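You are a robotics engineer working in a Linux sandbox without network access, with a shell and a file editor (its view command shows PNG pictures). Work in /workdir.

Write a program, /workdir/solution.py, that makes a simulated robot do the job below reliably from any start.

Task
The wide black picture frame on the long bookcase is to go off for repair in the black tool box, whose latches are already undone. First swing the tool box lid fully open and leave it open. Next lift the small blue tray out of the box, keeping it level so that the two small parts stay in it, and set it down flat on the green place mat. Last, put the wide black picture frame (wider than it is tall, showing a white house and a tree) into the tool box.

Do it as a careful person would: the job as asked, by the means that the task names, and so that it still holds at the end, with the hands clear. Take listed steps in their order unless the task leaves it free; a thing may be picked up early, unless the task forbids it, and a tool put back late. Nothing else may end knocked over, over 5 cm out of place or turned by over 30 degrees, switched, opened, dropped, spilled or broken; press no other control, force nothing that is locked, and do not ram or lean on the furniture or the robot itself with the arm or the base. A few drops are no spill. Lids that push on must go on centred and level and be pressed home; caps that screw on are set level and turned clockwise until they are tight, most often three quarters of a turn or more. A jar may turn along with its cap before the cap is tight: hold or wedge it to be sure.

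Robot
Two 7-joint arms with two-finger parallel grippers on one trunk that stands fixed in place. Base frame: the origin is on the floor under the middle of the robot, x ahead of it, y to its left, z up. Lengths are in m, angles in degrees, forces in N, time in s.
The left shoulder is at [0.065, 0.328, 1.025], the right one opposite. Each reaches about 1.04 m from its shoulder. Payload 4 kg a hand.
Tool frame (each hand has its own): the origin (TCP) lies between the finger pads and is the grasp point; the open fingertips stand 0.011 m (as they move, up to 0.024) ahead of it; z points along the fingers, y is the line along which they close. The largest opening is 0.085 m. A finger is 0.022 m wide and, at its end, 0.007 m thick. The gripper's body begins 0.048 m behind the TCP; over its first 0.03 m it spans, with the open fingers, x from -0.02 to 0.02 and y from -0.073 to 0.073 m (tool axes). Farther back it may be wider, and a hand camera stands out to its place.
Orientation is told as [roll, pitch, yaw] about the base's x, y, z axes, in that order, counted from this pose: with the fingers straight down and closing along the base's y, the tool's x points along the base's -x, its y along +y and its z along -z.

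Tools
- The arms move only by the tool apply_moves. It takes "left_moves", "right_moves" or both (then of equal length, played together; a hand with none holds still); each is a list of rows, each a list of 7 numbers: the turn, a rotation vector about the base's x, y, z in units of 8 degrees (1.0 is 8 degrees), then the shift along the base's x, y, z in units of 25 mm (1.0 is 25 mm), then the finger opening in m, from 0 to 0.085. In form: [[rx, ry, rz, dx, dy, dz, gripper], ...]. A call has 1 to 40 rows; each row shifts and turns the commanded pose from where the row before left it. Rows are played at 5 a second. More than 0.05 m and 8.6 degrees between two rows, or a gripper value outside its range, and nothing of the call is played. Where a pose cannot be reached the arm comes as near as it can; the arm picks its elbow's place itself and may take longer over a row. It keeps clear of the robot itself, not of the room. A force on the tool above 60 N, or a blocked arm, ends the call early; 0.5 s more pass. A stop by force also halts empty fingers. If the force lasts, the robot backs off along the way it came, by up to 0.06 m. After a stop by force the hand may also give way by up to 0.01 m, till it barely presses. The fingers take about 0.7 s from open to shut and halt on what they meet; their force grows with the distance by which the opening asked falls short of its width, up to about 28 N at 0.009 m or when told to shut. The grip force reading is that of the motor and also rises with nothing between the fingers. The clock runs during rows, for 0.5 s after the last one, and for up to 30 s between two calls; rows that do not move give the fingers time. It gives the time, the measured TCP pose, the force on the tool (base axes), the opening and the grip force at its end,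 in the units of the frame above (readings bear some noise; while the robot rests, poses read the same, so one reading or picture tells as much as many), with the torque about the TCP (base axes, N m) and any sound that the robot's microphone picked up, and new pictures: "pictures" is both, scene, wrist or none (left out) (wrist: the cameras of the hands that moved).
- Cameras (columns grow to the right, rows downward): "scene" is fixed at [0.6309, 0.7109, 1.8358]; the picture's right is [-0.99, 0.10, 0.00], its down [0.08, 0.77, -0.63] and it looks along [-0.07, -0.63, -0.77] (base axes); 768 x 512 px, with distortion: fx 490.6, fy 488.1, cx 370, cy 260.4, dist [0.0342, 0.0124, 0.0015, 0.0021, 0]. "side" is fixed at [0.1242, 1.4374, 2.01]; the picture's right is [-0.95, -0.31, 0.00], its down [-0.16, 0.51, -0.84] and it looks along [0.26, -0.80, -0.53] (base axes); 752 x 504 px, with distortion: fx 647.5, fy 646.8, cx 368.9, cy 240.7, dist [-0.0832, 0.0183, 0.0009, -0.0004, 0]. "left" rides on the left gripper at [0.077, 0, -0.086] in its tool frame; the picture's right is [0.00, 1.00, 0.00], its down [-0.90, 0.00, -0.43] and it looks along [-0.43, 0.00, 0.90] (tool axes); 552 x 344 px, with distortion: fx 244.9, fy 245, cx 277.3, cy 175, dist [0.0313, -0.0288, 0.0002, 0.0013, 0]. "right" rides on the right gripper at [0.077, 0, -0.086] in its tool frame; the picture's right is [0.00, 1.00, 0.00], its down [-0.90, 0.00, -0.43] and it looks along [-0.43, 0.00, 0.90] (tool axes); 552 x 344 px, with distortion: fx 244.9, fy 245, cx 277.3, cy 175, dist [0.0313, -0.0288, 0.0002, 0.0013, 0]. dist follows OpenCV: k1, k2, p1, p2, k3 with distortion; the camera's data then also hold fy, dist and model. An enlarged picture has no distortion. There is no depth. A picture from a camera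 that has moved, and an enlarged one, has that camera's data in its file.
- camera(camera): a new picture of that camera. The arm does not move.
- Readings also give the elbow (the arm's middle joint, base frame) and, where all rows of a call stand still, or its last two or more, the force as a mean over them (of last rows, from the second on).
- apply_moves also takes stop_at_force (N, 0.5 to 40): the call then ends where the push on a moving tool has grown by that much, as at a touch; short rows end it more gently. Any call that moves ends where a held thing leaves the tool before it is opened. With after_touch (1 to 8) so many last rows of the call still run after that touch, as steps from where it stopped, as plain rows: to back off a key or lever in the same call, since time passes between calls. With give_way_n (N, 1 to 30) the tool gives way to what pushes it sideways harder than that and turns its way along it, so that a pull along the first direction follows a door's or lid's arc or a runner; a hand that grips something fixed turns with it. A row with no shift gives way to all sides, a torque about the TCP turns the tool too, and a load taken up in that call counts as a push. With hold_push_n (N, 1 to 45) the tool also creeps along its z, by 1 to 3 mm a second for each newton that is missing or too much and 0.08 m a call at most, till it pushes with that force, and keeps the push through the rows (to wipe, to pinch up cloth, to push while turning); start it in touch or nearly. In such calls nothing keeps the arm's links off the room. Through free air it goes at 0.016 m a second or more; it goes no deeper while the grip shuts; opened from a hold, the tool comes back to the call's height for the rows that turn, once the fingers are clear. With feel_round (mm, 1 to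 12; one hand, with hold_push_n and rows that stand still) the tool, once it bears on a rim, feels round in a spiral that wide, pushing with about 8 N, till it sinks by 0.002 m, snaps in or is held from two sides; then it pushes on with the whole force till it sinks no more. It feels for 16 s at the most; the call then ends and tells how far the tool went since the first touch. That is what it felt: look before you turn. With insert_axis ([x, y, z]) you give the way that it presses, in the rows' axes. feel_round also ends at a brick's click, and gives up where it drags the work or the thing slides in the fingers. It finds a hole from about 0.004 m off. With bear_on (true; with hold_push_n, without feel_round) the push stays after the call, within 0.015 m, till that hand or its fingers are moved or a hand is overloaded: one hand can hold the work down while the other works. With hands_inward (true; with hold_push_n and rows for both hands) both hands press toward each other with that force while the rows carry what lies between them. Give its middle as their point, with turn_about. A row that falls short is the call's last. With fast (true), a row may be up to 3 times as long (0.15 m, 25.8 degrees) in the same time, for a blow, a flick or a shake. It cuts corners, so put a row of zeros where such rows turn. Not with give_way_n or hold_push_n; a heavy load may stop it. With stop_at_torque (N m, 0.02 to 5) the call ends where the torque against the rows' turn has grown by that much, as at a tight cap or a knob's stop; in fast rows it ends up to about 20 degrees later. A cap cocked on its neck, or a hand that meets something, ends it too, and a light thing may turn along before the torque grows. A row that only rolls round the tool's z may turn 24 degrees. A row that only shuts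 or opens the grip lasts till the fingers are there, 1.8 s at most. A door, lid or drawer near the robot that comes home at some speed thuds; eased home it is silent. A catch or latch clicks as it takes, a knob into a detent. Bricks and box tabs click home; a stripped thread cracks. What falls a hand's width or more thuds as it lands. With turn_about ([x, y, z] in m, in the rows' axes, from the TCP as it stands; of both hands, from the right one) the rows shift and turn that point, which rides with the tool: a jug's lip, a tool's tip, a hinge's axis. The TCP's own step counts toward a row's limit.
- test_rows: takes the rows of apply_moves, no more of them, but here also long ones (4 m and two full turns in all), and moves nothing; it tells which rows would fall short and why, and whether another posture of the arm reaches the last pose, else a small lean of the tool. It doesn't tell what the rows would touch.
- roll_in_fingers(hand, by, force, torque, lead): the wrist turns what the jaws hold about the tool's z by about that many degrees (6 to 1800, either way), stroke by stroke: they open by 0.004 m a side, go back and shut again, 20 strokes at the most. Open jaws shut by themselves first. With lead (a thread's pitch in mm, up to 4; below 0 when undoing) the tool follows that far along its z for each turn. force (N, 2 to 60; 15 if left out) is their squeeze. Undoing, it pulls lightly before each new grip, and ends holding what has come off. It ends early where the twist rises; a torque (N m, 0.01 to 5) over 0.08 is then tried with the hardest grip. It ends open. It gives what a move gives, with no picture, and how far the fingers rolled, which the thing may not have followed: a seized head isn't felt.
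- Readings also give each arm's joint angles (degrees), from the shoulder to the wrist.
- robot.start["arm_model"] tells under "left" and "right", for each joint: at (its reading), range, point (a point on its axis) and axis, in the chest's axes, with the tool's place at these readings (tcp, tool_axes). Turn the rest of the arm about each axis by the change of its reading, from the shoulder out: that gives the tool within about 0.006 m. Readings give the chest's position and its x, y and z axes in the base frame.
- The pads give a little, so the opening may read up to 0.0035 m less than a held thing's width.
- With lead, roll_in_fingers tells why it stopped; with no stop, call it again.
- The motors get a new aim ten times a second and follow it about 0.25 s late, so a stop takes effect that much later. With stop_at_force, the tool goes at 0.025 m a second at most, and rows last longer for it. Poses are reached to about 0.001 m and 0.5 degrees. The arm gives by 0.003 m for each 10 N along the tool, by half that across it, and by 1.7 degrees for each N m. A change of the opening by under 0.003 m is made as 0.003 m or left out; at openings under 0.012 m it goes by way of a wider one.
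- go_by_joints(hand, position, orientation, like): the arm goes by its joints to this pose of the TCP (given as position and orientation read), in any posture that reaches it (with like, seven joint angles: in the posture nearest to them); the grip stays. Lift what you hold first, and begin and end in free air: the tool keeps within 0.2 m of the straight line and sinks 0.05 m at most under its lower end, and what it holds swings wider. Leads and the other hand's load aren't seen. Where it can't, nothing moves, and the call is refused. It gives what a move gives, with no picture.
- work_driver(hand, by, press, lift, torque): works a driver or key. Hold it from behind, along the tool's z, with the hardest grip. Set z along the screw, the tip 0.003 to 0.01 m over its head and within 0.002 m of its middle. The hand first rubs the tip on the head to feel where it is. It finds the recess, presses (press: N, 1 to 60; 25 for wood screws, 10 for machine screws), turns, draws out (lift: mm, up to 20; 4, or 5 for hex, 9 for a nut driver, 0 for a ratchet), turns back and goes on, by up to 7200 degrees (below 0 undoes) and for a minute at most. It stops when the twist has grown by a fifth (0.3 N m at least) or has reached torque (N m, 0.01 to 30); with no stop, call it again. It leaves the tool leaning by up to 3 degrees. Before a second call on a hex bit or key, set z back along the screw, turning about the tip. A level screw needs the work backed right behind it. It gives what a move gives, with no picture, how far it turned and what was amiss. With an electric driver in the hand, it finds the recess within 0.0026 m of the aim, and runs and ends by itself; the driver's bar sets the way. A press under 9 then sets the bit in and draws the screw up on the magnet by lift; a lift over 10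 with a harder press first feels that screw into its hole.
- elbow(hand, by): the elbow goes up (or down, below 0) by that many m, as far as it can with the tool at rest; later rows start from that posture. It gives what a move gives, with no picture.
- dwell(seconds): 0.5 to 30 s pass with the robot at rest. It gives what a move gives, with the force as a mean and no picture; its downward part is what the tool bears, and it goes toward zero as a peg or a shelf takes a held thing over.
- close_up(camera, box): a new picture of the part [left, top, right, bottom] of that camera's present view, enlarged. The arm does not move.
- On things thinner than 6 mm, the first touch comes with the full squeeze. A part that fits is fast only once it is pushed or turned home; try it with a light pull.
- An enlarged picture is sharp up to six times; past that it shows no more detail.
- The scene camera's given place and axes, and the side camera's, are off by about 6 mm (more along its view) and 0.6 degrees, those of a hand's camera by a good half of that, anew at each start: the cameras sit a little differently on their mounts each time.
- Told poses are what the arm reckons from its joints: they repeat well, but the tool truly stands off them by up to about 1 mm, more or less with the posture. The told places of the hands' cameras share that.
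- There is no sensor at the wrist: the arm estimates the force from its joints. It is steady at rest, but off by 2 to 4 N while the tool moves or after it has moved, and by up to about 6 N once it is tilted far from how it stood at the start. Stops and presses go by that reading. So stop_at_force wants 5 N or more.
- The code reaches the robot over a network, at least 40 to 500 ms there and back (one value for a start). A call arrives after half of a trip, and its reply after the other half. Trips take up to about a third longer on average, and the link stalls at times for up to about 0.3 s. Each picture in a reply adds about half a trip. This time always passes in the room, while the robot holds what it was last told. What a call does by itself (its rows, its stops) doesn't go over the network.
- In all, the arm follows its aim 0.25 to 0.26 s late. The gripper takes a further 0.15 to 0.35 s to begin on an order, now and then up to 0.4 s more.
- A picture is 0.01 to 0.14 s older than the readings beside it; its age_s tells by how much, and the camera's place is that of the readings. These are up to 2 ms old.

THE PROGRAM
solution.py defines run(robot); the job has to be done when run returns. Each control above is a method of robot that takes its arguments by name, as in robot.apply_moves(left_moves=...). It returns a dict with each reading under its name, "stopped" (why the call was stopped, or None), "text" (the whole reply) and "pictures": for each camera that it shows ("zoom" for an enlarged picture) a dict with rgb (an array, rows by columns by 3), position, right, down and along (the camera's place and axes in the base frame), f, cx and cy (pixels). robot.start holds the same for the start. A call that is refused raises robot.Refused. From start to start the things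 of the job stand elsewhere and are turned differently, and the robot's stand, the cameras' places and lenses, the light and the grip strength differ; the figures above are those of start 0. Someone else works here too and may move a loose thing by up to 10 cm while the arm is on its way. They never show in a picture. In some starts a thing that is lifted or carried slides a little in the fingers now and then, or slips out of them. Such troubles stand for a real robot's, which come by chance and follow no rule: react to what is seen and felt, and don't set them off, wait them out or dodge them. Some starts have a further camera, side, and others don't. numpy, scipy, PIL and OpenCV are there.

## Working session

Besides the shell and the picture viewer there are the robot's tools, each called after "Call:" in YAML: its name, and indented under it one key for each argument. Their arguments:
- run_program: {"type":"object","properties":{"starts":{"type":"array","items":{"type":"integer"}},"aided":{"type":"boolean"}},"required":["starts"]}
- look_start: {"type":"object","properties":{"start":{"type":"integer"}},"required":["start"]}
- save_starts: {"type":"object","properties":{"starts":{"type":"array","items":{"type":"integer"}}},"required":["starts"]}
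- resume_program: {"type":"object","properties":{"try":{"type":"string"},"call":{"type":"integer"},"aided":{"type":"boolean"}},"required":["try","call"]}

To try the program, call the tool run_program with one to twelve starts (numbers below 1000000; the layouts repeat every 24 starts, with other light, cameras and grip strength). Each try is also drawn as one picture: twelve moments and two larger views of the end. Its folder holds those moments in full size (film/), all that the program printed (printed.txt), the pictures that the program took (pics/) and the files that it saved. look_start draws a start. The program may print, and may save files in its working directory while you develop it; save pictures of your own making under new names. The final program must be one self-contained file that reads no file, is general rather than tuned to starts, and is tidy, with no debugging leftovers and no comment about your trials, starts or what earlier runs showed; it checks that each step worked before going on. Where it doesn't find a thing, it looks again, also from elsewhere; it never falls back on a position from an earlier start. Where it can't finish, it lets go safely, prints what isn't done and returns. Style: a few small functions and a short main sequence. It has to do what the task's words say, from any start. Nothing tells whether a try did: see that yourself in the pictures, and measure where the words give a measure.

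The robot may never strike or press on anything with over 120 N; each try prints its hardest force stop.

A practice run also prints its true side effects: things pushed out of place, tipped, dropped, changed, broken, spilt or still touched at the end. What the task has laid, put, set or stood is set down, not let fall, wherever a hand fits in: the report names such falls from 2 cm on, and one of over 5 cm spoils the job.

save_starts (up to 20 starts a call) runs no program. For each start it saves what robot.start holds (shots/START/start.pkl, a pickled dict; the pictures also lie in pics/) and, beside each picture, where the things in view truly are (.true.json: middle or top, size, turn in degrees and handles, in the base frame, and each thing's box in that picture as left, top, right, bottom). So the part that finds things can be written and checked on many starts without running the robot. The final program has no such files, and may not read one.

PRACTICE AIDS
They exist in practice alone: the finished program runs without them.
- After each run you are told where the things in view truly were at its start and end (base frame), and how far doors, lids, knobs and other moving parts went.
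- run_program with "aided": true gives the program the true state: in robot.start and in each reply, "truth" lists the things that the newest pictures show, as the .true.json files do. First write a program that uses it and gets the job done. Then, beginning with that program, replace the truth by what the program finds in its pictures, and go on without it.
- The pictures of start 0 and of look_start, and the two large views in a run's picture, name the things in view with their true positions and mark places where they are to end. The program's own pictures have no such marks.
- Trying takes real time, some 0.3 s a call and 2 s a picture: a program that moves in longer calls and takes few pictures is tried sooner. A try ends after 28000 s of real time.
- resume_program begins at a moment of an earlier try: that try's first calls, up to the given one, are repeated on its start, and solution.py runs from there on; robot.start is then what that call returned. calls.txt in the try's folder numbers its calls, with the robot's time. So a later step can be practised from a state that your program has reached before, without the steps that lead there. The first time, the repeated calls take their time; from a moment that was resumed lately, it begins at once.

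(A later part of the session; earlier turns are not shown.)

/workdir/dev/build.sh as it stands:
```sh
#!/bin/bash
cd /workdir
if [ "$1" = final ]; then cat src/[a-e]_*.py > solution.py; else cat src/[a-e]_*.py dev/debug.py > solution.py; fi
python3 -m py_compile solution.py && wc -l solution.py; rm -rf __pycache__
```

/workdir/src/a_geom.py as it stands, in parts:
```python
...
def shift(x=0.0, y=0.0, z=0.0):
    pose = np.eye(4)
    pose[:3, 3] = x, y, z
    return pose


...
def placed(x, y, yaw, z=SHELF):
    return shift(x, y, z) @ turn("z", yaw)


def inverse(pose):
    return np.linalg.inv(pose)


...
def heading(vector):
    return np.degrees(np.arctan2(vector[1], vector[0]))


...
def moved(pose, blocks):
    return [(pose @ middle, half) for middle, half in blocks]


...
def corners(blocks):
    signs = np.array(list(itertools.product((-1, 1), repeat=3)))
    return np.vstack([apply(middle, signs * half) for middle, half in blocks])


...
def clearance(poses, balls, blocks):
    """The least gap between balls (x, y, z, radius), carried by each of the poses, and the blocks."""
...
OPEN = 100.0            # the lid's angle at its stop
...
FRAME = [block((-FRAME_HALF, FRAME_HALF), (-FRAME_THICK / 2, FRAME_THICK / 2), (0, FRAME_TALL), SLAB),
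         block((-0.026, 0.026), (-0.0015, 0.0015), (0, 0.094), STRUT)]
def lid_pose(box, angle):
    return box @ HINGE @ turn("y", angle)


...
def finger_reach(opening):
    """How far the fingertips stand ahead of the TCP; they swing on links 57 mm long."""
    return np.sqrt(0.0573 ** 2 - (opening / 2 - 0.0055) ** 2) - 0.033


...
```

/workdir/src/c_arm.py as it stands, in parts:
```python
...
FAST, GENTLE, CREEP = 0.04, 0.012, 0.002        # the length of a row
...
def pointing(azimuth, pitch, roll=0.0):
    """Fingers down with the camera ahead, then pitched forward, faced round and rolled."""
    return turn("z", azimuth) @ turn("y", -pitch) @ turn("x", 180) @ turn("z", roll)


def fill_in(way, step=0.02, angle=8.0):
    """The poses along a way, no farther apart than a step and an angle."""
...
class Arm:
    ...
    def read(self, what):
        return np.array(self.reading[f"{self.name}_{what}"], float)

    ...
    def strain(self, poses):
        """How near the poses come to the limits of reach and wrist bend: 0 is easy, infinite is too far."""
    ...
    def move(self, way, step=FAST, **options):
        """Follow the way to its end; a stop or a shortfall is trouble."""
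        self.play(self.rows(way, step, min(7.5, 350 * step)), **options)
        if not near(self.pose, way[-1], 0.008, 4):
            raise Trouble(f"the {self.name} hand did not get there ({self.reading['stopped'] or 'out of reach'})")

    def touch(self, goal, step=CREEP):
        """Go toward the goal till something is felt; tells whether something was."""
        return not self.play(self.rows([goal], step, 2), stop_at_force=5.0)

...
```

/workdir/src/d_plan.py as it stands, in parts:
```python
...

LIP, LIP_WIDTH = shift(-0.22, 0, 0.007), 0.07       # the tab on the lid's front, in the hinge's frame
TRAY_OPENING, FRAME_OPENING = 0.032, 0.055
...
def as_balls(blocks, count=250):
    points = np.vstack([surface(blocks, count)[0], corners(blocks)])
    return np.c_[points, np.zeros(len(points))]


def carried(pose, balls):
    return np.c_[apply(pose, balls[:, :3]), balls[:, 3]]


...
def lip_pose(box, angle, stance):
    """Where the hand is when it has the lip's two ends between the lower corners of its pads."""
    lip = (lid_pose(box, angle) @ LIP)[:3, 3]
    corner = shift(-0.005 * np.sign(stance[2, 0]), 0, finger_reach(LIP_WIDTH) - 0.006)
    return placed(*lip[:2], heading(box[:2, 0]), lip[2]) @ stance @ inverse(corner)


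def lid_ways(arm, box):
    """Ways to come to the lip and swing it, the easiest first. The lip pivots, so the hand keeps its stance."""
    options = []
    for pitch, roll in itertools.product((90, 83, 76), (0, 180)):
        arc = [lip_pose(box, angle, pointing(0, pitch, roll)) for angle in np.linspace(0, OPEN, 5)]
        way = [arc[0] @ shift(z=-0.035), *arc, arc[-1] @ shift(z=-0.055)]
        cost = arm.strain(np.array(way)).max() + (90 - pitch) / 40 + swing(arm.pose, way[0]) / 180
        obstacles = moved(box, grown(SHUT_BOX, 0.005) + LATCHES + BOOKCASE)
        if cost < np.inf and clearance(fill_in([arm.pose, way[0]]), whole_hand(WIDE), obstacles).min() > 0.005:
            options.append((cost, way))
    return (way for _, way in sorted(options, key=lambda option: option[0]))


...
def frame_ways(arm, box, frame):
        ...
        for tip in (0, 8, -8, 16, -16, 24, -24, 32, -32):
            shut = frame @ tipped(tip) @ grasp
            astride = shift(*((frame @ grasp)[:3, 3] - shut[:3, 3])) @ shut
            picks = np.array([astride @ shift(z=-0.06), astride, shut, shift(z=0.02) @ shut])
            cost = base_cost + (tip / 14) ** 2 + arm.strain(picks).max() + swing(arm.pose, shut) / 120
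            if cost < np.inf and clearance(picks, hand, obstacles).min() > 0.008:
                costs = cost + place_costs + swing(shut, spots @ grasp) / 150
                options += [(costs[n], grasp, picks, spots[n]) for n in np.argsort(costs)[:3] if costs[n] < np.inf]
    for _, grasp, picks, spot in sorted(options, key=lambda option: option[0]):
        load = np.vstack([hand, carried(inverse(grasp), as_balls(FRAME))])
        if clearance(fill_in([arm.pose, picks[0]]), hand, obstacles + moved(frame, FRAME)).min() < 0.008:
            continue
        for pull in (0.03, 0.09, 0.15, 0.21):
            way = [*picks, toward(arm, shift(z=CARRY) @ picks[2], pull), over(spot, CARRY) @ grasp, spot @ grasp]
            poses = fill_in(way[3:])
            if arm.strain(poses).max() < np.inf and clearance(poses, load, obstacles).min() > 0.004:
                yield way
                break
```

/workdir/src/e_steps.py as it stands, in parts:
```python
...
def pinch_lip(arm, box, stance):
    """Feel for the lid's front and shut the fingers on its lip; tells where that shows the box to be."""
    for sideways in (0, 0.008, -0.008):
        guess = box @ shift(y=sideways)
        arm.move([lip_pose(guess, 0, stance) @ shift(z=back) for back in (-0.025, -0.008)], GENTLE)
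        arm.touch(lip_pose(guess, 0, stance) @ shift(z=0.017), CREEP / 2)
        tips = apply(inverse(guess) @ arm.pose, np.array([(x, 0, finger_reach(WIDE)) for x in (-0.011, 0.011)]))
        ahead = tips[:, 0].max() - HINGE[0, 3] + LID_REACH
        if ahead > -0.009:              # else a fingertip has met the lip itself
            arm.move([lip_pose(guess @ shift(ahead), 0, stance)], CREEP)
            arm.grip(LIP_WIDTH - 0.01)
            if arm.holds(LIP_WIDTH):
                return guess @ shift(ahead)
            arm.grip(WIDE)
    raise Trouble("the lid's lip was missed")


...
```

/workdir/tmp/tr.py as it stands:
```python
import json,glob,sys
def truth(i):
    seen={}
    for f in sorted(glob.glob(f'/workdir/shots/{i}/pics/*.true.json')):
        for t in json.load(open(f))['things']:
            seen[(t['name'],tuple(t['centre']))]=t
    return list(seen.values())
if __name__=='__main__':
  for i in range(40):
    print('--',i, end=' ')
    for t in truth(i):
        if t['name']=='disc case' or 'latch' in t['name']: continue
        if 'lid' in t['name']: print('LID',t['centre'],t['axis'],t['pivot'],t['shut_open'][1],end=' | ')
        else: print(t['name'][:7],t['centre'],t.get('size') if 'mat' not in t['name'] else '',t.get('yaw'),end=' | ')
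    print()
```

```bash
cd /workdir && python3 - <<'E'
import re
p='src/d_plan.py'; s=open(p).read()
s=s.replace('''LIP, LIP_WIDTH = shift(-0.22, 0, 0.007), 0.07 ''','''LIP, LIP_WIDTH = shift(-0.2202, 0, 0.007), 0.07 ''')
s=s.replace('''    """Where the hand is when it has the lip's two ends between the lower corners of its pads."""
    lip = (lid_pose(box, angle) @ LIP)[:3, 3]
    corner = shift(-0.005 * np.sign(stance[2, 0]), 0, finger_reach(LIP_WIDTH) - 0.006)
    return placed(*lip[:2], heading(box[:2, 0]), lip[2]) @ stance @ inverse(corner)
''','''    """Where the hand is when it pinches the lip's two ends so that the lid swings clear of the pads' corners."""
    lip = (lid_pose(box, angle) @ LIP)[:3, 3]
    below_middle = 0.0052 + 0.007 * stance[2, 2]
    pivot = shift(-below_middle * np.sign(stance[2, 0]), 0, finger_reach(LIP_WIDTH) - 0.0058 - 0.0013 * stance[2, 2])
    return placed(*lip[:2], heading(box[:2, 0]), lip[2]) @ stance @ inverse(pivot)
''')
s=s.replace('''    for pitch, roll in itertools.product((90, 83, 76), (0, 180)):
        arc = [lip_pose(box, angle, pointing(0, pitch, roll)) for angle in np.linspace(0, OPEN, 5)]
        way = [arc[0] @ shift(z=-0.035), *arc, arc[-1] @ shift(z=-0.055)]
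''','''    for pitch, roll in itertools.product((90, 83, 76, 68, 60, 52), (0, 180)):
        arc = [lip_pose(box, angle, pointing(0, pitch, roll)) for angle in np.linspace(0, OPEN, 5)]
        way = [shift(*-0.035 * box[:3, 0]) @ arc[0], *arc, arc[-1] @ shift(z=-0.055)]
''')
s=s.replace('''    for _, grasp, picks, spot in sorted(options, key=lambda option: option[0]):
        load = np.vstack([hand, carried(inverse(grasp), as_balls(FRAME))])
        if clearance(fill_in([arm.pose, picks[0]]), hand, obstacles + moved(frame, FRAME)).min() < 0.008:
            continue
''','''    load = as_balls(FRAME)
    least = min(0.004, clearance(frame, load, obstacles) - 0.002)
    for _, grasp, picks, spot in sorted(options, key=lambda option: option[0]):
        if clearance(fill_in([arm.pose, picks[0]]), hand, obstacles + moved(frame, FRAME)).min() < 0.008:
            continue
''')
s=s.replace('''            if arm.strain(poses).max() < np.inf and clearance(poses, load, obstacles).min() > 0.004:
''','''            if (arm.strain(poses).max() < np.inf and clearance(poses, hand, obstacles).min() > 0.004
                    and clearance(poses @ inverse(grasp), load, obstacles).min() > least):
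''')
open(p,'w').write(s)
p='src/e_steps.py'; s=open(p).read()
s=s.replace('''        arm.move([lip_pose(guess, 0, stance) @ shift(z=back) for back in (-0.025, -0.008)], GENTLE)
        arm.touch(lip_pose(guess, 0, stance) @ shift(z=0.017), CREEP / 2)
''','''        arm.move([lip_pose(guess @ shift(back), 0, stance) for back in (-0.025, -0.008)], GENTLE)
        arm.touch(lip_pose(guess @ shift(0.017), 0, stance), CREEP / 2)
''')
open(p,'w').write(s)
E
python3 dev/t_plan.py $(seq 0 23)
```

```text
0 lid l tilt90 | tray l tilt15 0.41 | frame [ -5.3 -38.4] 37 r p[ 62. -37. 107.] tilt46 az25 cam49 drag 0 -> p[ 68.  -5. 107.] tilt46 az58 cam82 0.03 1.4s
1 lid l tilt90 | tray l tilt15 0.41 | frame [ -1.9 -33.2] 71 r p[ 66. -32. 107.] tilt46 az59 cam83 drag 0 -> p[ 68.  -5. 107.] tilt46 az58 cam82 0.03 1.4s
2 lid l tilt90 | tray l tilt15 0.41 | frame [  4.7 -40. ] -24 r p[ 73. -39. 107.] tilt46 az-36 cam-12 drag 0 -> p[ 68.  -5. 107.] tilt46 az58 cam82 0.03 1.5s
3 lid l tilt90 | tray l tilt10 0.16 | frame [ -2.2 -29.3] 146 r p[ 61. -29. 107.] tilt46 az-22 cam-46 drag 0 -> p[ 63.  -5. 107.] tilt46 az72 cam48 0.03 1.6s
4 lid l tilt90 | tray l tilt15 0.41 | frame [  4.  -40.3] -28 r p[ 72. -39. 107.] tilt46 az-40 cam-16 drag 0 -> p[ 68.  -5. 107.] tilt46 az58 cam82 0.03 1.6s
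5 lid l tilt90 | tray l tilt20 0.20 | frame [ -0.1 -38.3] -134 r p[ 68. -38. 107.] tilt46 az58 cam34 drag 0 -> p[ 68.  -5. 107.] tilt46 az72 cam48 0.38 1.5s
6 lid l tilt90 | tray l tilt10 0.17 | frame [  3.8 -46. ] -144 r p[ 67. -45. 107.] tilt46 az48 cam24 drag 0 -> p[ 63.  -5. 107.] tilt46 az72 cam48 0.05 1.5s
7 lid l tilt90 | tray l tilt10 0.24 | frame [ -8.7 -39.9] 102 r p[ 54. -39. 107.] tilt32 az82 cam-71 drag 0 -> p[ 63.  -5. 107.] tilt32 az50 cam-103 0.67 1.7s
8 lid l tilt90 | tray l tilt25 0.25 | frame [  1.6 -31.3] 138 r p[ 73. -24. 107.] tilt46 az-30 cam-54 drag 0 -> p[ 72.  -5. 107.] tilt46 az72 cam48 0.91 1.3s
9 lid l tilt90 | tray l tilt10 0.09 | frame [ 10.8 -44.9] 94 r p[ 73. -39. 107.] tilt36 az63 cam105 drag 19 -> p[ 63.   0. 107.] tilt32 az50 cam77 0.85 1.4s
10 lid l tilt90 | tray l tilt15 0.23 | frame [ -2.  -36.2] -61 r p[ 66. -30. 107.] tilt46 az-73 cam-49 drag 0 -> p[ 68.   0. 107.] tilt46 az58 cam82 0.42 1.3s
11 lid l tilt90 | tray l tilt10 0.09 | frame [ 12.4 -34.8] 152 r p[ 75. -29. 107.] tilt46 az-16 cam-40 drag 0 -> p[ 63.  -0. 107.] tilt46 az72 cam48 0.06 1.6s
12 lid l tilt90 | tray l tilt15 0.43 | frame [ 14.2 -38.3] 107 r p[ 82. -37. 107.] tilt48 az-54 cam-92 drag 20 -> p[ 68.  -5. 107.] tilt46 az72 cam48 0.38 1.4s
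13 lid l tilt90 | tray l tilt10 0.17 | frame [  9.7 -31. ] 156 r p[ 73. -30. 107.] tilt46 az-12 cam-36 drag 0 -> p[ 63.  -5. 107.] tilt46 az72 cam48 0.03 1.7s
14 lid l tilt90 | tray l tilt15 0.41 | frame [  0.3 -34.4] -177 r p[ 68. -34. 107.] tilt46 az15 cam-9 drag 0 -> p[ 68.  -5. 107.] tilt46 az72 cam48 0.38 1.5s
15 lid l tilt90 | tray l tilt10 0.09 | frame [ -5.  -40.2] 164 r p[ 58. -35. 107.] tilt46 az-4 cam-28 drag 0 -> p[ 63.  -0. 107.] tilt46 az72 cam48 0.06 1.6s
16 lid l tilt90 | tray l tilt15 0.41 | frame [ 12.4 -30.1] 122 r p[ 80. -29. 107.] tilt46 az-46 cam-70 drag 0 -> p[ 68.  -5. 107.] tilt46 az72 cam48 0.38 1.3s
17 lid l tilt90 | tray l tilt10 0.09 | frame [ -7.1 -38.1] 131 r p[ 56. -32. 107.] tilt46 az-37 cam-61 drag 0 -> p[ 63.  -0. 107.] tilt46 az72 cam48 0.06 1.7s
18 lid l tilt90 | tray l tilt10 0.17 | frame [  4.3 -34.2] -40 r p[ 68. -33. 107.] tilt32 az-60 cam-33 drag 0 -> p[ 63.  -5. 107.] tilt32 az50 cam77 0.40 1.5s
19 lid l tilt90 | tray l tilt15 0.23 | frame [ -4.2 -31.3] -15 r p[ 64. -25. 107.] tilt46 az-27 cam-3 drag 0 -> p[ 68.   0. 107.] tilt46 az58 cam82 0.07 1.5s
20 lid r tilt52 | tray r tilt10 0.66 | frame [  4.6 -46.2] -2 r p[ 20. -83. 107.] tilt19 az-85 cam-44 drag 0 -> p[ 49. -47. 107.] tilt19 az7 cam48 0.00 1.8s
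21 lid l tilt90 | tray l tilt10 0.09 | frame [ 10.8 -40.8] 105 r p[ 73. -35. 107.] tilt46 az-63 cam-87 drag 0 -> p[ 63.  -0. 107.] tilt46 az72 cam48 0.13 1.6s
22 lid l tilt90 | tray l tilt15 0.21 | frame [  8. -44.] -14 r p[ 76. -38. 107.] tilt46 az-26 cam-2 drag 0 -> p[ 68.   0. 107.] tilt46 az58 cam82 0.07 1.4s
23 lid l tilt90 | tray l tilt15 0.23 | frame [  4.8 -47.3] -63 r p[ 73. -41. 107.] tilt45 az-67 cam-59 drag 20 -> p[ 68.   0. 107.] tilt46 az58 cam82 0.37 0.9s
```

```bash
cd /workdir && dev/build.sh
```

```text
936 solution.py
```

Call:
run_program:
  starts: [1,9,11,20]
  aided: true

```text
start 1: the program ran to its end; ended at 400 s after 156 calls; force stops 0; side effects: none; picture: runs/012_start1/film.png
truly, at the start (base frame, m): tool box lid middle [0.677, 0.01, 1.095], turned to -0.0 degrees (shut 0.0, open 100.0); cork place mat middle [0.68, 0.34, 0.931], turned -90.0 degrees; picture frame middle [0.661, -0.322, 1.002], turned 71.0 degrees; tool box left latch middle [0.547, 0.122, 1.02], turned to 90.0 degrees (shut 0.0, open 90.0); tool box right latch middle [0.547, -0.102, 1.02], turned to 90.0 degrees (shut 0.0, open 90.0); picture frame middle [0.675, 0.549, 0.99], turned -104.0 degrees; disc case middle [0.627, 0.327, 0.812], turned -90.0 degrees; disc case middle [0.63, 0.351, 0.812], turned -90.0 degrees; disc case middle [0.628, 0.291, 0.812], turned -90.0 degrees; disc case middle [0.635, 0.339, 0.812], turned -90.0 degrees; disc case middle [0.633, 0.303, 0.812], turned -90.0 degrees; disc case middle [0.635, 0.315, 0.812], turned -90.0 degrees; disc case middle [0.632, 0.267, 0.812], turned -90.0 degrees; disc case middle [0.636, 0.279, 0.812], turned -90.0 degrees; disc case middle [0.629, 0.255, 0.812],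 turned -90.0 degrees; disc case middle [0.631, 0.243, 0.812], turned -90.0 degrees
truly, at the end (base frame, m): tool box lid middle [0.847, 0.012, 1.153], turned to 100.0 degrees (shut 0.0, open 100.0); label dish middle [0.678, 0.341, 0.943], turned -13.0 degrees; cork place mat middle [0.68, 0.34, 0.931], turned -90.0 degrees; picture frame middle [0.679, -0.05, 1.006], turned 70.0 degrees; gig box top [0.682, 0.011, 0.934], turned -90.0 degrees; tool box left latch middle [0.549, 0.123, 1.02], turned to 90.0 degrees (shut 0.0, open 90.0); tool box right latch middle [0.549, -0.101, 1.02], turned to 90.0 degrees (shut 0.0, open 90.0); fader cap middle [0.659, 0.346, 0.943], turned -14.0 degrees; fader cap middle [0.697, 0.336, 0.943], turned -13.0 degrees; picture frame middle [0.675, 0.549, 0.99], turned -104.0 degrees
truly, parts that move: tool box lid turns from 0 (shut) to 100 (open) degrees: -0 at the start, -0 to 100 on the way, 100 at the end; tool box left latch turns from 0 (shut) to 90 (open) degrees: 90 at the start, 90 to 90 on the way, 90 at the end; tool box right latch turns from 0 (shut) to 90 (open) degrees: 90 at the start, 90 to 90 on the way, 90 at the end
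stow_frame: the frame is still on the bookcase
stow_frame: the frame is not where it was
stow_frame: the frame is not where it was
stow_frame: the frame is not where it was
Not done: put the frame in the box

start 9: the program ran to its end; ended at 287 s after 164 calls; force stops 0; side effects: none; picture: runs/012_start9/film.png
truly, at the start (base frame, m): tool box lid middle [0.627, 0.06, 1.095], turned to -0.0 degrees (shut 0.0, open 100.0); cork place mat middle [0.63, 0.39, 0.931], turned -90.0 degrees; picture frame middle [0.738, -0.389, 1.002], turned 94.0 degrees; tool box left latch middle [0.497, 0.172, 1.02], turned to 90.0 degrees (shut 0.0, open 90.0); tool box right latch middle [0.497, -0.052, 1.02], turned to 90.0 degrees (shut 0.0, open 90.0); disc case middle [0.578, 0.341, 0.812], turned -90.0 degrees; disc case middle [0.577, 0.377, 0.812], turned -90.0 degrees; disc case middle [0.579, 0.305, 0.812], turned -90.0 degrees; disc case middle [0.582, 0.317, 0.812], turned -90.0 degrees; disc case middle [0.583, 0.353, 0.812], turned -90.0 degrees; disc case middle [0.581, 0.293, 0.812], turned -90.0 degrees; disc case middle [0.586, 0.329, 0.812], turned -90.0 degrees; disc case middle [0.585, 0.365, 0.812], turned -90.0 degrees; disc case middle [0.579, 0.269, 0.812], turned -90.0 degrees; disc case middle [0.58, 0.401, 0.812], turned -90.0 degrees; disc case middle [0.585, 0.389, 0.812], turned -90.0 degrees
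truly, at the end (base frame, m): tool box lid middle [0.816, 0.071, 1.153], turned to 100.0 degrees (shut 0.0, open 100.0); label dish middle [0.644, 0.126, 0.944], turned -83.0 degrees; cork place mat middle [0.63, 0.39, 0.931], turned -90.0 degrees; picture frame middle [0.738, -0.389, 1.002], turned 94.0 degrees; gig box top [0.65, 0.071, 0.934], turned -90.0 degrees; tool box left latch middle [0.517, 0.182, 1.02], turned to 90.0 degrees (shut 0.0, open 90.0); tool box right latch middle [0.518, -0.042, 1.02], turned to 90.0 degrees (shut 0.0, open 90.0); picture frame middle [0.625, 0.599, 0.99], turned -104.0 degrees
truly, parts that move: tool box lid turns from 0 (shut) to 100 (open) degrees: -0 at the start, -0 to 100 on the way, 100 at the end; tool box left latch turns from 0 (shut) to 90 (open) degrees: 90 at the start, 90 to 90 on the way, 90 at the end; tool box right latch turns from 0 (shut) to 90 (open) degrees: 90 at the start, 90 to 90 on the way, 90 at the end
open_lid: the lid's lip was missed
open_lid: the left hand did not get there (out of reach)
move_tray: the left hand did not get there (stopped in row 12 (left hand): the held thing left the tool; the commanded pose is now the measured one)
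move_tray: the tray was missed
move_tray: the tray was missed
move_tray: the tray was missed
Not done: set the tray on the mat; put the frame in the box

start 11: the program ran to its end; ended at 312 s after 118 calls; force stops 0; side effects: none; picture: runs/012_start11/film.png
truly, at the start (base frame, m): tool box lid middle [0.627, 0.06, 1.095], turned to -0.0 degrees (shut 0.0, open 100.0); cork place mat middle [0.63, 0.39, 0.931], turned -90.0 degrees; picture frame middle [0.754, -0.288, 1.002], turned 152.0 degrees; tool box left latch middle [0.497, 0.172, 1.02], turned to 90.0 degrees (shut 0.0, open 90.0); tool box right latch middle [0.497, -0.052, 1.02], turned to 90.0 degrees (shut 0.0, open 90.0); disc case middle [0.578, 0.341, 0.812], turned -90.0 degrees; disc case middle [0.577, 0.377, 0.812], turned -90.0 degrees; disc case middle [0.579, 0.305, 0.812], turned -90.0 degrees; disc case middle [0.582, 0.317, 0.812], turned -90.0 degrees; disc case middle [0.583, 0.353, 0.812], turned -90.0 degrees; disc case middle [0.581, 0.293, 0.812], turned -90.0 degrees; disc case middle [0.586, 0.329, 0.812], turned -90.0 degrees; disc case middle [0.585, 0.365, 0.812], turned -90.0 degrees; disc case middle [0.579, 0.269, 0.812], turned -90.0 degrees; disc case middle [0.58, 0.401, 0.812], turned -90.0 degrees; disc case middle [0.585, 0.389, 0.812], turned -90.0 degrees
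truly, at the end (base frame, m): tool box lid middle [0.802, 0.062, 1.153], turned to 100.0 degrees (shut 0.0, open 100.0); label dish middle [0.627, 0.391, 0.943], turned 1.0 degrees; cork place mat middle [0.63, 0.39, 0.931], turned -90.0 degrees; picture frame middle [0.631, 0.003, 1.006], turned -122.0 degrees; gig box top [0.636, 0.065, 0.934], turned -91.0 degrees; tool box left latch middle [0.506, 0.18, 1.02], turned to 90.0 degrees (shut 0.0, open 90.0); fader cap middle [0.606, 0.39, 0.943], turned 1.0 degrees; tool box right latch middle [0.501, -0.044, 1.02], turned to 90.0 degrees (shut 0.0, open 90.0); fader cap middle [0.646, 0.391, 0.943], turned 1.0 degrees; picture frame middle [0.625, 0.599, 0.99], turned -104.0 degrees; tool box middle [0.634, 0.065, 0.994], turned -91.0 degrees
truly, parts that move: tool box lid turns from 0 (shut) to 100 (open) degrees: -0 at the start, -0 to 100 on the way, 100 at the end; tool box left latch turns from 0 (shut) to 90 (open) degrees: 90 at the start, 90 to 90 on the way, 90 at the end; tool box right latch turns from 0 (shut) to 90 (open) degrees: 90 at the start, 90 to 90 on the way, 90 at the end
stow_frame: the frame is still on the bookcase
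stow_frame: no way to the frame was found
stow_frame: no way to the frame was found
stow_frame: no way to the frame was found
Not done: put the frame in the box

start 20: the program ran to its end; ended at 315 s after 120 calls; force stops 0; side effects: none; picture: runs/012_start20/film.png
truly, at the start (base frame, m): tool box lid middle [0.486, -0.472, 1.095], turned to -0.0 degrees (shut 0.0, open 100.0); cork place mat middle [0.721, -0.24, 0.931], turned -135.0 degrees; picture frame middle [0.194, -0.833, 1.002], turned -47.0 degrees; tool box left latch middle [0.473, -0.301, 1.02], turned to 90.0 degrees (shut 0.0, open 90.0); tool box right latch middle [0.315, -0.459, 1.02], turned to 90.0 degrees (shut 0.0, open 90.0); tool box middle [0.486, -0.472, 0.994], turned -135.0 degrees; disc case middle [0.585, -0.308, 0.812], turned -135.0 degrees; disc case middle [0.591, -0.298, 0.812], turned -135.0 degrees; disc case middle [0.6, -0.289, 0.812], turned -135.0 degrees; disc case middle [0.614, -0.286, 0.812], turned -135.0 degrees; disc case middle [0.618, -0.274, 0.812], turned -135.0 degrees; disc case middle [0.626, -0.264, 0.812], turned -135.0 degrees; disc case middle [0.636, -0.258, 0.812], turned -135.0 degrees; disc case middle [0.647, -0.252, 0.812], turned -135.0 degrees; disc case middle [0.65, -0.238, 0.812], turned -135.0 degrees; disc case middle [0.663, -0.233, 0.812], turned -135.0 degrees
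truly, at the end (base frame, m): tool box lid middle [0.611, -0.592, 1.153], turned to 100.0 degrees (shut 0.0, open 100.0); label dish middle [0.716, -0.239, 0.943], turned -45.0 degrees; cork place mat middle [0.721, -0.24, 0.931], turned -135.0 degrees; picture frame middle [0.511, -0.452, 1.006], turned 45.0 degrees; tool box left latch middle [0.475, -0.303, 1.02], turned to 90.0 degrees (shut 0.0, open 90.0); tool box right latch middle [0.319, -0.464, 1.02], turned to 90.0 degrees (shut 0.0, open 90.0); tool box middle [0.491, -0.475, 0.994], turned -134.0 degrees; fader cap middle [0.702, -0.225, 0.943], turned -45.0 degrees; fader cap middle [0.73, -0.253, 0.943], turned -45.0 degrees
truly, parts that move: tool box lid turns from 0 (shut) to 100 (open) degrees: -0 at the start, -0 to 100 on the way, 100 at the end; tool box left latch turns from 0 (shut) to 90 (open) degrees: 90 at the start, 90 to 90 on the way, 90 at the end; tool box right latch turns from 0 (shut) to 90 (open) degrees: 90 at the start, 90 to 90 on the way, 90 at the end
stow_frame: the frame is still on the bookcase
stow_frame: no way to the frame was found
stow_frame: no way to the frame was found
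stow_frame: no way to the frame was found
Not done: put the frame in the box
```

```bash
cd /workdir && cut -c1-230 runs/012_start9/log.txt | head -150
```

```text
  #1 l t1 n3 p[ 373.5  334.5 1219.8] o[0 0 0] F[ 1.2 -0.1 -2.7] op85.3 q[-116  -19  -80   72  -20  110 -151]   
  #2 l t10 n0 p[ 414.6  328.3 1260.2] o[  0  52 180] F[ 1.5 -0.7  0.7] op85.3 q[  0 -28   0 108   0  48   0]   
  #3 r t11 n3 p[ 373.6 -335.8 1220.4] o[0 0 0] F[0.8 1.1 1.4] op85.3 q[ -64   23 -100   72   24  111  153]   
  #4 r t19 n0 p[ 415.3 -331.4 1260.3] o[   0   52 -180] F[-1.   3.2 -0.3] op85.3 q[ -1 -28   0 108   0  48   1]   
  #5 look [('tool box ', [0.627, 0.06, 1.095], -0.0), ('picture f', [0.738, -0.389, 1.002], 0)]
 * box at [638.  56. 930.] yaw 0.3 ERR [ 8.  -4.5  0.   0.2] match 0.93 3.6s
  #9 l t26 n4 p[ 381.   175.4 1259.8] o[  0  52 156] F[ 1.  -2.4  1.1] op85.3 q[ 15 -28  -4 108  -8  48   8]   
  #10 look [('tool box ', [0.627, 0.06, 1.095], -0.0), ('picture f', [0.738, -0.389, 1.002], 0)]
 * cell box at [638.  60. 930.] yaw -1.0 ERR [ 7.5  0.   0.  -1. ]
  #13 l t32 n7 p[ 479.1   63.4 1065.3] o[ -1  76 178] F[ 1.7 -1.1  3.4] op85.3 q[ -68  -38 -108  132  -59  -28    6]   
  #14 look [('tool box ', [0.627, 0.06, 1.095], -0.0), ('picture f', [0.738, -0.389, 1.002], 0)]
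  #15 l t34 n3 p[ 506.1   61.9 1066.5] o[  0  76 178] F[ 0.4 -0.7  3.2] op85.3 q[ -75  -36 -113  129  -55  -29    5]   
  #16 l t36 n25 p[ 511.6   62.6 1066.6] o[  0  76 178] F[ 0.6 -0.8  2.2] op85.3 q[ -77  -35 -114  129  -54  -30    5] {'stop_at_force': 5.0} stopped in row 9 (left hand): the force on the tool changed by as much 
  #17 l t38 n4 p[ 504.    68.5 1065.9] o[  0  76 179] F[-4.  -1.3  3.9] op86.0 q[ -76  -35 -114  130  -54  -31    4]   
  #18 l t44 n28 p[ 532.7   68.6 1067. ] o[   1   76 -180] F[-3.  -1.7  3.7] op85.7 q[ -83  -35 -117  128  -48  -32    1] {'stop_at_force': 5.0}  
  #19 l t45 n4 p[ 526.9   71.2 1064.8] o[  0  76 180] F[ 1.8 -0.4  3. ] op85.3 q[ -82  -35 -116  129  -50  -31    2]   
  #20 l t47 n3 p[ 525.6   69.2 1065.4] o[ -1  76 178] F[-1.6 -3.   3.1] op60.9 q[ -81  -35 -116  128  -50  -31    3]   
  #21 l t49 n3 p[ 527.1   71.2 1065. ] o[ -1  76 179] F[1.1 0.2 2.6] op85.3 q[ -81  -35 -116  128  -50  -31    2]   
  #22 l t51 n6 p[ 505.1   54.3 1065.4] o[ -1  76 178] F[ 0.9 -1.3  2. ] op85.3 q[ -75  -36 -114  128  -58  -30    8]   
  #23 l t57 n26 p[ 531.3   54.7 1065.2] o[   2   76 -180] F[ 2.  -0.7  0.9] op85.3 q[ -82  -36 -117  126  -52  -30    3] {'stop_at_force': 5.0}  
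  #24 l t58 n4 p[ 523.7   53.5 1066.4] o[ -1  76 178] F[1.6 0.5 2.6] op85.3 q[ -80  -36 -116  127  -54  -30    5]   
  #25 l t60 n3 p[ 523.5   53.4 1066.6] o[ -1  76 178] F[ 1.2 -1.3  1.6] op60.5 q[ -80  -36 -116  126  -55  -29    6]   
  #26 l t62 n3 p[ 523.5   53.4 1066.6] o[ -1  76 178] F[ 1.7 -0.9  1.3] op85.3 q[ -80  -36 -116  126  -55  -29    6]   
open_lid: the lid's lip was missed
  #27 l t64 n8 p[ 470.6   54.5 1107. ] o[ -1  76 178] F[ 1.3 -0.8  1.9] op85.3 q[ -60  -33 -102  128  -76  -26   28]   
  #28 l t68 n6 p[ 355.6  130.6 1259.5] o[  0  52 147] F[ 0.9 -2.1  1.4] op85.3 q[  66  -30   11  109 -152  -53  152]   
  #29 l t68 n1 p[ 355.4  130.3 1259.7] o[  0  52 147] F[ 0.7 -2.2  2.3] op85.3 q[  66  -30   11  109 -152  -53  152]   
  #30 l t77 n0 p[ 415.1  328.8 1260.2] o[   0   52 -180] F[ 2.3 -0.7  0.6] op85.3 q[  0 -28   0 108   0  48   0]   
  #31 look [('tool box ', [0.66, 0.067, 1.095], -0.0), ('picture f', [0.738, -0.389, 1.002], 0)]
 * lid 28.0 -0.0
 * box at [670.  62. 930.] yaw 3.5 ERR [ 7.9 -5.2  0.   0.6] match 0.93 3.4s
  #39 l t85 n4 p[ 384.8  184.8 1259.6] o[ -1  52 156] F[2.3 0.2 1.6] op85.3 q[ 14 -28  -4 108  -8  48   7]   
  #40 look [('tool box ', [0.66, 0.067, 1.095], -0.0), ('picture f', [0.738, -0.389, 1.002], 0)]
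 * cell box at [670.  68. 930.] yaw 1.8 ERR [ 7.4  0.8  0.  -1.1]
  #43 l t93 n7 p[ 510.3   61.8 1065.3] o[106  90 -73] F[-0.3  0.   2.8] op85.3 q[  56   35   -8  132  115   89 -166]   
  #44 look [('tool box ', [0.66, 0.067, 1.095], -0.0), ('picture f', [0.738, -0.389, 1.002], 0)]
  #45 l t94 n3 p[ 537.2   64.2 1064.8] o[-116   90   66] F[-0.6 -1.1  2.9] op85.3 q[  53   36   -7  130  120   86 -165]   
  #46 l t98 n25 p[ 548.3   64.  1065.1] o[-100   90   82] F[ 1.2 -0.4  0.9] op85.3 q[  52   36   -7  128  120   85 -164] {'stop_at_force': 5.0} stopped in row 15 (left hand): the force on the tool changed by as muc 
  #47 l t100 n6 p[ 537.9   63.5 1065.3] o[-101   90   81] F[ 0.8 -0.1  2.2] op85.3 q[  53   36   -7  130  120   86 -165]   
  #48 l t102 n3 p[ 536.5   62.5 1065.1] o[ 83  90 -96] F[-0.4 -2.3  3.1] op70.0 q[  53   35   -7  130  120   86 -166]   
 * cell box at [662.  67. 930.] yaw 1.8 ERR [-3.1  0.5  0.  -0.5]
  #49 l t110 n40 p[ 795.2   70.5 1274.2] o[-30  90 151] F[-20.9   0.4  -2.8] op70.0 q[  32   30    0   81  118   39 -124]   
  #50 l t113 n3 p[ 795.6   70.5 1274.3] o[-26  90 156] F[ 1.1 -0.8  2.7] op85.3 q[  32   30    0   81  118   39 -124]   
  #51 l t115 n6 p[ 749.2   70.4 1274.7] o[-163   90   19] F[1.4 0.  2. ] op85.3 q[  34   26   -2   89  119   45 -126]   
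open_lid: the left hand did not get there (out of reach)
  #52 l t117 n6 p[ 693.2   68.7 1274.8] o[-156   90   26] F[ 2.4 -1.7  1.3] op85.3 q[  37   20   -4   97  118   50 -127]   
  #53 l t120 n9 p[ 388.4  193.3 1259.8] o[  0  52 157] F[ 1.1 -1.4  2.4] op85.3 q[ 69 -32  16 109  37  58 -36]   
  #54 l t121 n1 p[ 388.8  193.3 1259.9] o[  0  52 157] F[ 1.8 -1.6  2.6] op85.3 q[ 68 -32  16 108  37  58 -36]   
  #55 l t124 n0 p[ 414.7  327.8 1259.6] o[  0  52 180] F[ 1.4 -2.2  1.6] op85.3 q[  0 -28   0 108   0  48   0]   
  #56 look [('tool box ', [0.816, 0.071, 1.153], 100.0), ('label dis', [0.65, 0.071, 0.944], 0), ('picture f', [0.738, -0.389, 1.002], 0)]
 * lid 96.0 100.0
 * mat at [628. 394. 930.] yaw 1.0 ERR [-2.3  3.5  0.   1. ] match 0.83 2.0s
  #64 l t131 n4 p[ 385.1  186.6 1260.7] o[  0  52 157] F[ 1.9 -1.1  1.8] op85.3 q[ 14 -28  -4 108  -8  49   7]   
  #65 look [('tool box ', [0.816, 0.071, 1.153], 100.0), ('label dis', [0.65, 0.071, 0.944], 0), ('picture f', [0.738, -0.389, 1.002], 0)]
 * tray at [656.  72. 934.] yaw 1.3 ERR [5.7 0.8 0.  1.2] match 0.79 3.3s
  #69 l t137 n3 p[ 385.2  186.8 1260.4] o[  0  52 157] F[ 1.1 -2.2  1.2] op32.0 q[ 14 -28  -4 108  -8  48   7]   
  #71 l t141 n9 p[ 645.4  139.9 1069.7] o[   0   10 -179] F[ 0.1 -0.6  1. ] op32.0 q[ 15  38 -12  50  11  84 -25]   
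  #72 look [('tool box ', [0.816, 0.071, 1.153], 100.0), ('label dis', [0.65, 0.071, 0.944], 0), ('picture f', [0.738, -0.389, 1.002], 0)]
 * tray at [653.  74. 934.] yaw 0.3 ERR [3.2 3.4 0.  0.2] match 0.86 3.8s
  #77 l t148 n1 p[ 644.5  140.1 1067.9] o[   0   10 -180] F[ 0.9 -0.7 -0.2] op32.0 q[ 14  37 -12  52  11  82 -24]   
  #78 l t151 n9 p[652.  137.7 965. ] o[   0   10 -180] F[ 2.5 -2.1 -1.3] op32.0 q[ 14  40 -11  65  12  66 -26]   
  #79 look [('tool box ', [0.816, 0.071, 1.153], 100.0), ('label dis', [0.65, 0.071, 0.944], 0), ('picture f', [0.738, -0.389, 1.002], 0)]
 * confirm tray [-1.  0.] 0.5000000000000001 [0.8]
  #80 l t153 n3 p[652.1 137.7 964.9] o[   0   10 -180] F[ 2.2 -0.8 -0.5] op4.1 q[ 14  40 -11  65  12  66 -26] {'pictures': 'wrist'}  
      held [('label dis', [-2.0, -63.0, -21.0], 0)]
  #81 l t156 n13 p[ 636.6  144.6 1091.2] o[   0   10 -180] F[ 1.9 -0.8  0. ] op0.0 q[ 15  36 -11  50  10  86 -23] {'pictures': 'wrist'} stopped in row 12 (left hand): the held thing left the tool; the comma 
      held [('label dis', [8.0, -8.0, -147.0], 0)]
  #82 l t158 n3 p[ 636.6  144.5 1091.2] o[   0   10 -180] F[ 2.1 -1.2 -1.4] op32.0 q[ 15  36 -11  50  10  86 -23]   
move_tray: the left hand did not get there (stopped in row 12 (left hand): the held thing left the tool; the commanded pose is now the measured one)
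  #83 l t160 n6 p[ 626.7  144.5 1145.3] o[   0   10 -180] F[2.  0.7 0.5] op32.0 q[ 16  36 -11  40  10  96 -22]   
  #84 l t162 n7 p[ 397.9  218.9 1260.1] o[  0  52 162] F[ 2.1 -1.2  2.9] op32.0 q[ 11 -28  -3 108  -6  48   6]   
  #85 l t164 n1 p[ 398.  218. 1260.] o[  0  52 162] F[ 1.6 -0.5  1.2] op85.3 q[ 11 -28  -3 108  -6  48   6]   
  #86 l t165 n0 p[ 415.1  327.9 1260.1] o[   0   52 -180] F[ 2.5 -3.7  1.7] op85.3 q[  0 -28   0 108   0  48   0]   
  #87 look [('tool box ', [0.816, 0.071, 1.153], 100.0), ('label dis', [0.645, 0.137, 0.944], 0), ('picture f', [0.738, -0.389, 1.002], 0)]
 * mat at [629. 393. 930.] yaw 1.0 ERR [-1.3  2.5  0.   1. ] match 0.83 1.8s
  #91 l t170 n4 p[ 385.5  186.7 1260.5] o[ -1  52 156] F[ 2.  -1.   2.3] op85.3 q[ 14 -28  -4 108  -7  48   7]   
  #92 look [('tool box ', [0.816, 0.071, 1.153], 100.0), ('label dis', [0.645, 0.137, 0.944], 0), ('picture f', [0.738, -0.389, 1.002], 0)]
 * tray at [652. 139. 934.] yaw 5.7 ERR [6.8 1.7 0.  1.8] match 0.81 3.2s
  #96 l t176 n3 p[ 385.6  186.8 1260.4] o[  0  52 156] F[ 1.2 -0.8  1.3] op32.3 q[ 14 -28  -4 108  -8  48   8]   
  #98 l t180 n9 p[ 648.8   78.5 1068.7] o[   0   10 -174] F[ 1.2  0.2 -0.3] op32.3 q[ 19  43 -18  41  18  89 -37]   
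  #99 look [('tool box ', [0.816, 0.071, 1.153], 100.0), ('label dis', [0.645, 0.137, 0.944], 0), ('picture f', [0.738, -0.389, 1.002], 0)]
 * tray at [648. 139. 934.] yaw 3.0 ERR [ 3.3  2.4  0.  -1. ] match 0.82 2.8s
  #104 l t185 n1 p[ 641.2   79.2 1067.9] o[   0   11 -177] F[ 0.7 -1.1 -1.5] op32.3 q[ 19  41 -19  45  19  87 -35]   
  #105 l t187 n9 p[652.3  76.6 967.2] o[   0   10 -177] F[ 1.4 -1.9  1.9] op32.3 q[ 18  44 -18  57  19  72 -37]   
  #106 look [('tool box ', [0.816, 0.071, 1.153], 100.0), ('label dis', [0.645, 0.137, 0.944], 0), ('picture f', [0.738, -0.389, 1.002], 0)]
 * confirm tray [-1.5  0.5] 1.2499999999999998 [0.8]
  #107 l t194 n3 p[652.3  77.1 967.2] o[   0   10 -177] F[ 0.6 -2.1  2.3] op16.0 q[ 17  45 -18  57  18  72 -37] {'pictures': 'wrist'}  
      held [('label dis', [-6.0, 57.0, -23.0], 0)]
  #108 l t196 n3 p[652.2  76.9 965.2] o[   0   10 -177] F[ 1.1 -1.6 -0.1] op32.0 q[ 17  45 -18  57  18  72 -37]   
move_tray: the tray was missed
  #109 l t199 n13 p[ 642.6   77.3 1106.1] o[   0   10 -177] F[ 2.3  0.5 -1.5] op32.0 q[ 20  43 -17  34  17  96 -32]   
  #110 l t202 n8 p[ 385.8  187.2 1260.3] o[  0  52 157] F[ 0.4 -1.5  1.4] op32.0 q[ 10 -28  -5 108 -10  48  10]   
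  #111 l t203 n1 p[ 386.1  187.2 1260.2] o[  0  52 157] F[ 0.3 -1.5  1.3] op85.3 q[ 10 -28  -5 108 -10  48  10]   
  #112 l t205 n0 p[ 414.6  328.9 1260.2] o[   0   52 -180] F[ 1.  -0.9  1.8] op85.3 q[ -3 -28  -1 108  -3  48   3]   
  #113 look [('tool box ', [0.816, 0.071, 1.153], 100.0), ('label dis', [0.646, 0.134, 0.944], 0), ('picture f', [0.738, -0.389, 1.002], 0)]
 * mat at [629. 392. 930.] yaw 0.3 ERR [-0.8  2.   0.   0.2] match 0.83 1.8s
  #117 l t210 n4 p[ 385.3  185.5 1260.4] o[  0  52 156] F[2.6 0.3 0.6] op85.3 q[ 11 -28  -6 108 -10  48  10]   
  #118 look [('tool box ', [0.816, 0.071, 1.153], 100.0), ('label dis', [0.646, 0.134, 0.944], 0), ('picture f', [0.738, -0.389, 1.002], 0)]
 * tray at [652. 137. 934.] yaw 2.8 ERR [ 5.8  2.7  0.  -1.2] match 0.83 3.4s
  #122 l t217 n3 p[ 385.4  185.6 1259.9] o[  0  52 157] F[ 2.8 -0.3  1.9] op32.0 q[ 11 -28  -5 108 -10  48  10]   
  #124 l t220 n9 p[ 646.2   76.1 1068.6] o[   0    9 -177] F[ 0.5 -1.   0. ] op32.0 q[ 18  44 -21  41  20  90 -34]   
  #125 look [('tool box ', [0.816, 0.071, 1.153], 100.0), ('label dis', [0.646, 0.134, 0.944], 0), ('picture f', [0.738, -0.389, 1.002], 0)]
 * tray at [650. 136. 934.] yaw 4.2 ERR [3.8 1.9 0.  0.2] match 0.84 3.7s
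  #130 l t226 n1 p[ 644.8   76.4 1068.2] o[   0   10 -176] F[ 1.5 -0.6  0.3] op32.0 q[ 19  42 -21  43  20  88 -36]   
  #131 l t229 n9 p[655.2  73.4 965.3] o[   0   10 -176] F[ 1.4 -0.4 -0.6] op32.0 q[ 17  46 -20  56  20  73 -39]   
  #132 look [('tool box ', [0.816, 0.071, 1.153], 100.0), ('label dis', [0.646, 0.134, 0.944], 0), ('picture f', [0.738, -0.389, 1.002], 0)]
 * confirm tray [-1.5  0.5] 0.5000000000000006 [0.8]
  #133 l t235 n3 p[655.1  73.4 965.8] o[   0   10 -176] F[ 1.5 -0.1  0.5] op16.0 q[ 17  46 -20  56  20  73 -39] {'pictures': 'wrist'}  
      held [('label dis', [-10.0, 57.0, -22.0], 0)]
  #134 l t237 n3 p[655.1  73.4 965.8] o[   0   10 -176] F[ 1.1 -1.2 -0.8] op32.0 q[ 17  46 -20  56  20  73 -39]   
move_tray: the tray was missed
  #135 l t240 n13 p[ 645.3   72.7 1106.2] o[   0   10 -176] F[ 2.1 -1.8 -3.6] op32.0 q[ 21  44 -18  31  19  97 -34]   
  #136 l t243 n9 p[ 384.9  185.4 1260.8] o[  0  52 157] F[ 1.7 -1.   1.7] op32.0 q[ 10 -28  -6 108 -11  48  11]   
  #137 l t244 n1 p[ 385.   185.3 1260.6] o[  0  52 157] F[ 2.5 -0.8  1.2] op85.3 q[  9 -28  -6 108 -11  49  11]   
  #138 l t246 n0 p[ 414.9  328.7 1260.4] o[   0   52 -180] F[ 1.7 -2.   1. ] op85.3 q[ -4 -28  -2 108  -4  48   4]   
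  #139 look [('tool box ', [0.816, 0.071, 1.153], 100.0), ('label dis', [0.645, 0.13, 0.944], 0), ('picture f', [0.738, -0.389, 1.002], 0)]
 * mat at [629. 392. 930.] yaw 0.5 ERR [-1.3  1.5  0.   0.5] match 0.83 1.9s
  #143 l t251 n4 p[ 385.3  185.8 1259.4] o[  0  52 157] F[ 2.4 -1.3  1.7] op85.3 q[ 10 -28  -6 108 -11  49  10]   
  #144 look [('tool box ', [0.816, 0.071, 1.153], 100.0), ('label dis', [0.645, 0.13, 0.944], 0), ('picture f', [0.738, -0.389, 1.002], 0)]
 * tray at [650. 133. 934.] yaw 5.0 ERR [5.2 2.7 0.  0. ] match 0.83 3.2s
  #148 l t257 n3 p[ 385.4  186.1 1259.5] o[  0  52 157] F[ 2.3 -1.4  1.8] op32.0 q[ 10 -28  -6 108 -11  49  10]   
  #150 l t261 n9 p[ 646.8   73.7 1069.1] o[   0   10 -175] F[ 0.5 -0.8  0.1] op32.0 q[ 18  44 -23  41  22  90 -38]   
  #151 look [('tool box ', [0.816, 0.071, 1.153], 100.0), ('label dis', [0.645, 0.13, 0.944], 0), ('picture f', [0.738, -0.389, 1.002], 0)]
 * tray at [649. 132. 934.] yaw 5.7 ERR [3.7 2.4 0.  0.8] match 0.84 3.3s
  #156 l t268 n1 p[ 645.2   71.4 1068.1] o[   0   10 -175] F[ 2.5 -0.9  1.2] op32.0 q[ 18  44 -23  41  22  89 -39]   
  #157 l t270 n9 p[655.1  70.2 965.4] o[   0   10 -174] F[ 2.3  0.1 -0.6] op32.0 q[ 17  46 -22  56  22  73 -42]   
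  #158 look [('tool box ', [0.816, 0.071, 1.153], 100.0), ('label dis', [0.645, 0.13, 0.944], 0), ('picture f', [0.738, -0.389, 1.002], 0)]
 * confirm tray [-1.  -0.5] 0.0 [0.7]
  #159 l t277 n3 p[655.4  69.7 965.6] o[   0   10 -174] F[ 1.7 -0.8 -0.4] op16.0 q[ 17  46 -22  55  23  74 -42] {'pictures': 'wrist'}  
      held [('label dis', [-11.0, 56.0, -22.0], 0)]
  #160 l t278 n3 p[655.3  69.7 965.7] o[   0   10 -174] F[ 2.2 -0.6 -0.3] op32.0 q[ 17  46 -22  55  23  74 -42]   
move_tray: the tray was missed
  #161 l t282 n13 p[ 645.7   69.2 1106.6] o[   0   10 -174] F[ 1.3 -0.1 -2.6] op32.0 q[ 21  45 -20  30  21  98 -36]   
  #162 l t284 n9 p[ 384.2  183.8 1259.8] o[  0  52 156] F[ 1.  -2.4  1.3] op32.0 q[  8 -28  -6 108 -13  49  13]   
  #163 l t286 n1 p[ 384.9  183.6 1259.7] o[  0  52 157] F[ 1.4 -1.2  1.1] op84.7 q[  8 -28  -6 108 -13  49  13]   
  #164 l t287 n0 p[ 415.2  329.4 1259.8] o[   0   52 -180] F[ 1.  -0.6  2.3] op84.7 q[ -6 -28  -2 108  -5  48   5]   
Not done: set the tray on the mat; put the frame in the box
```

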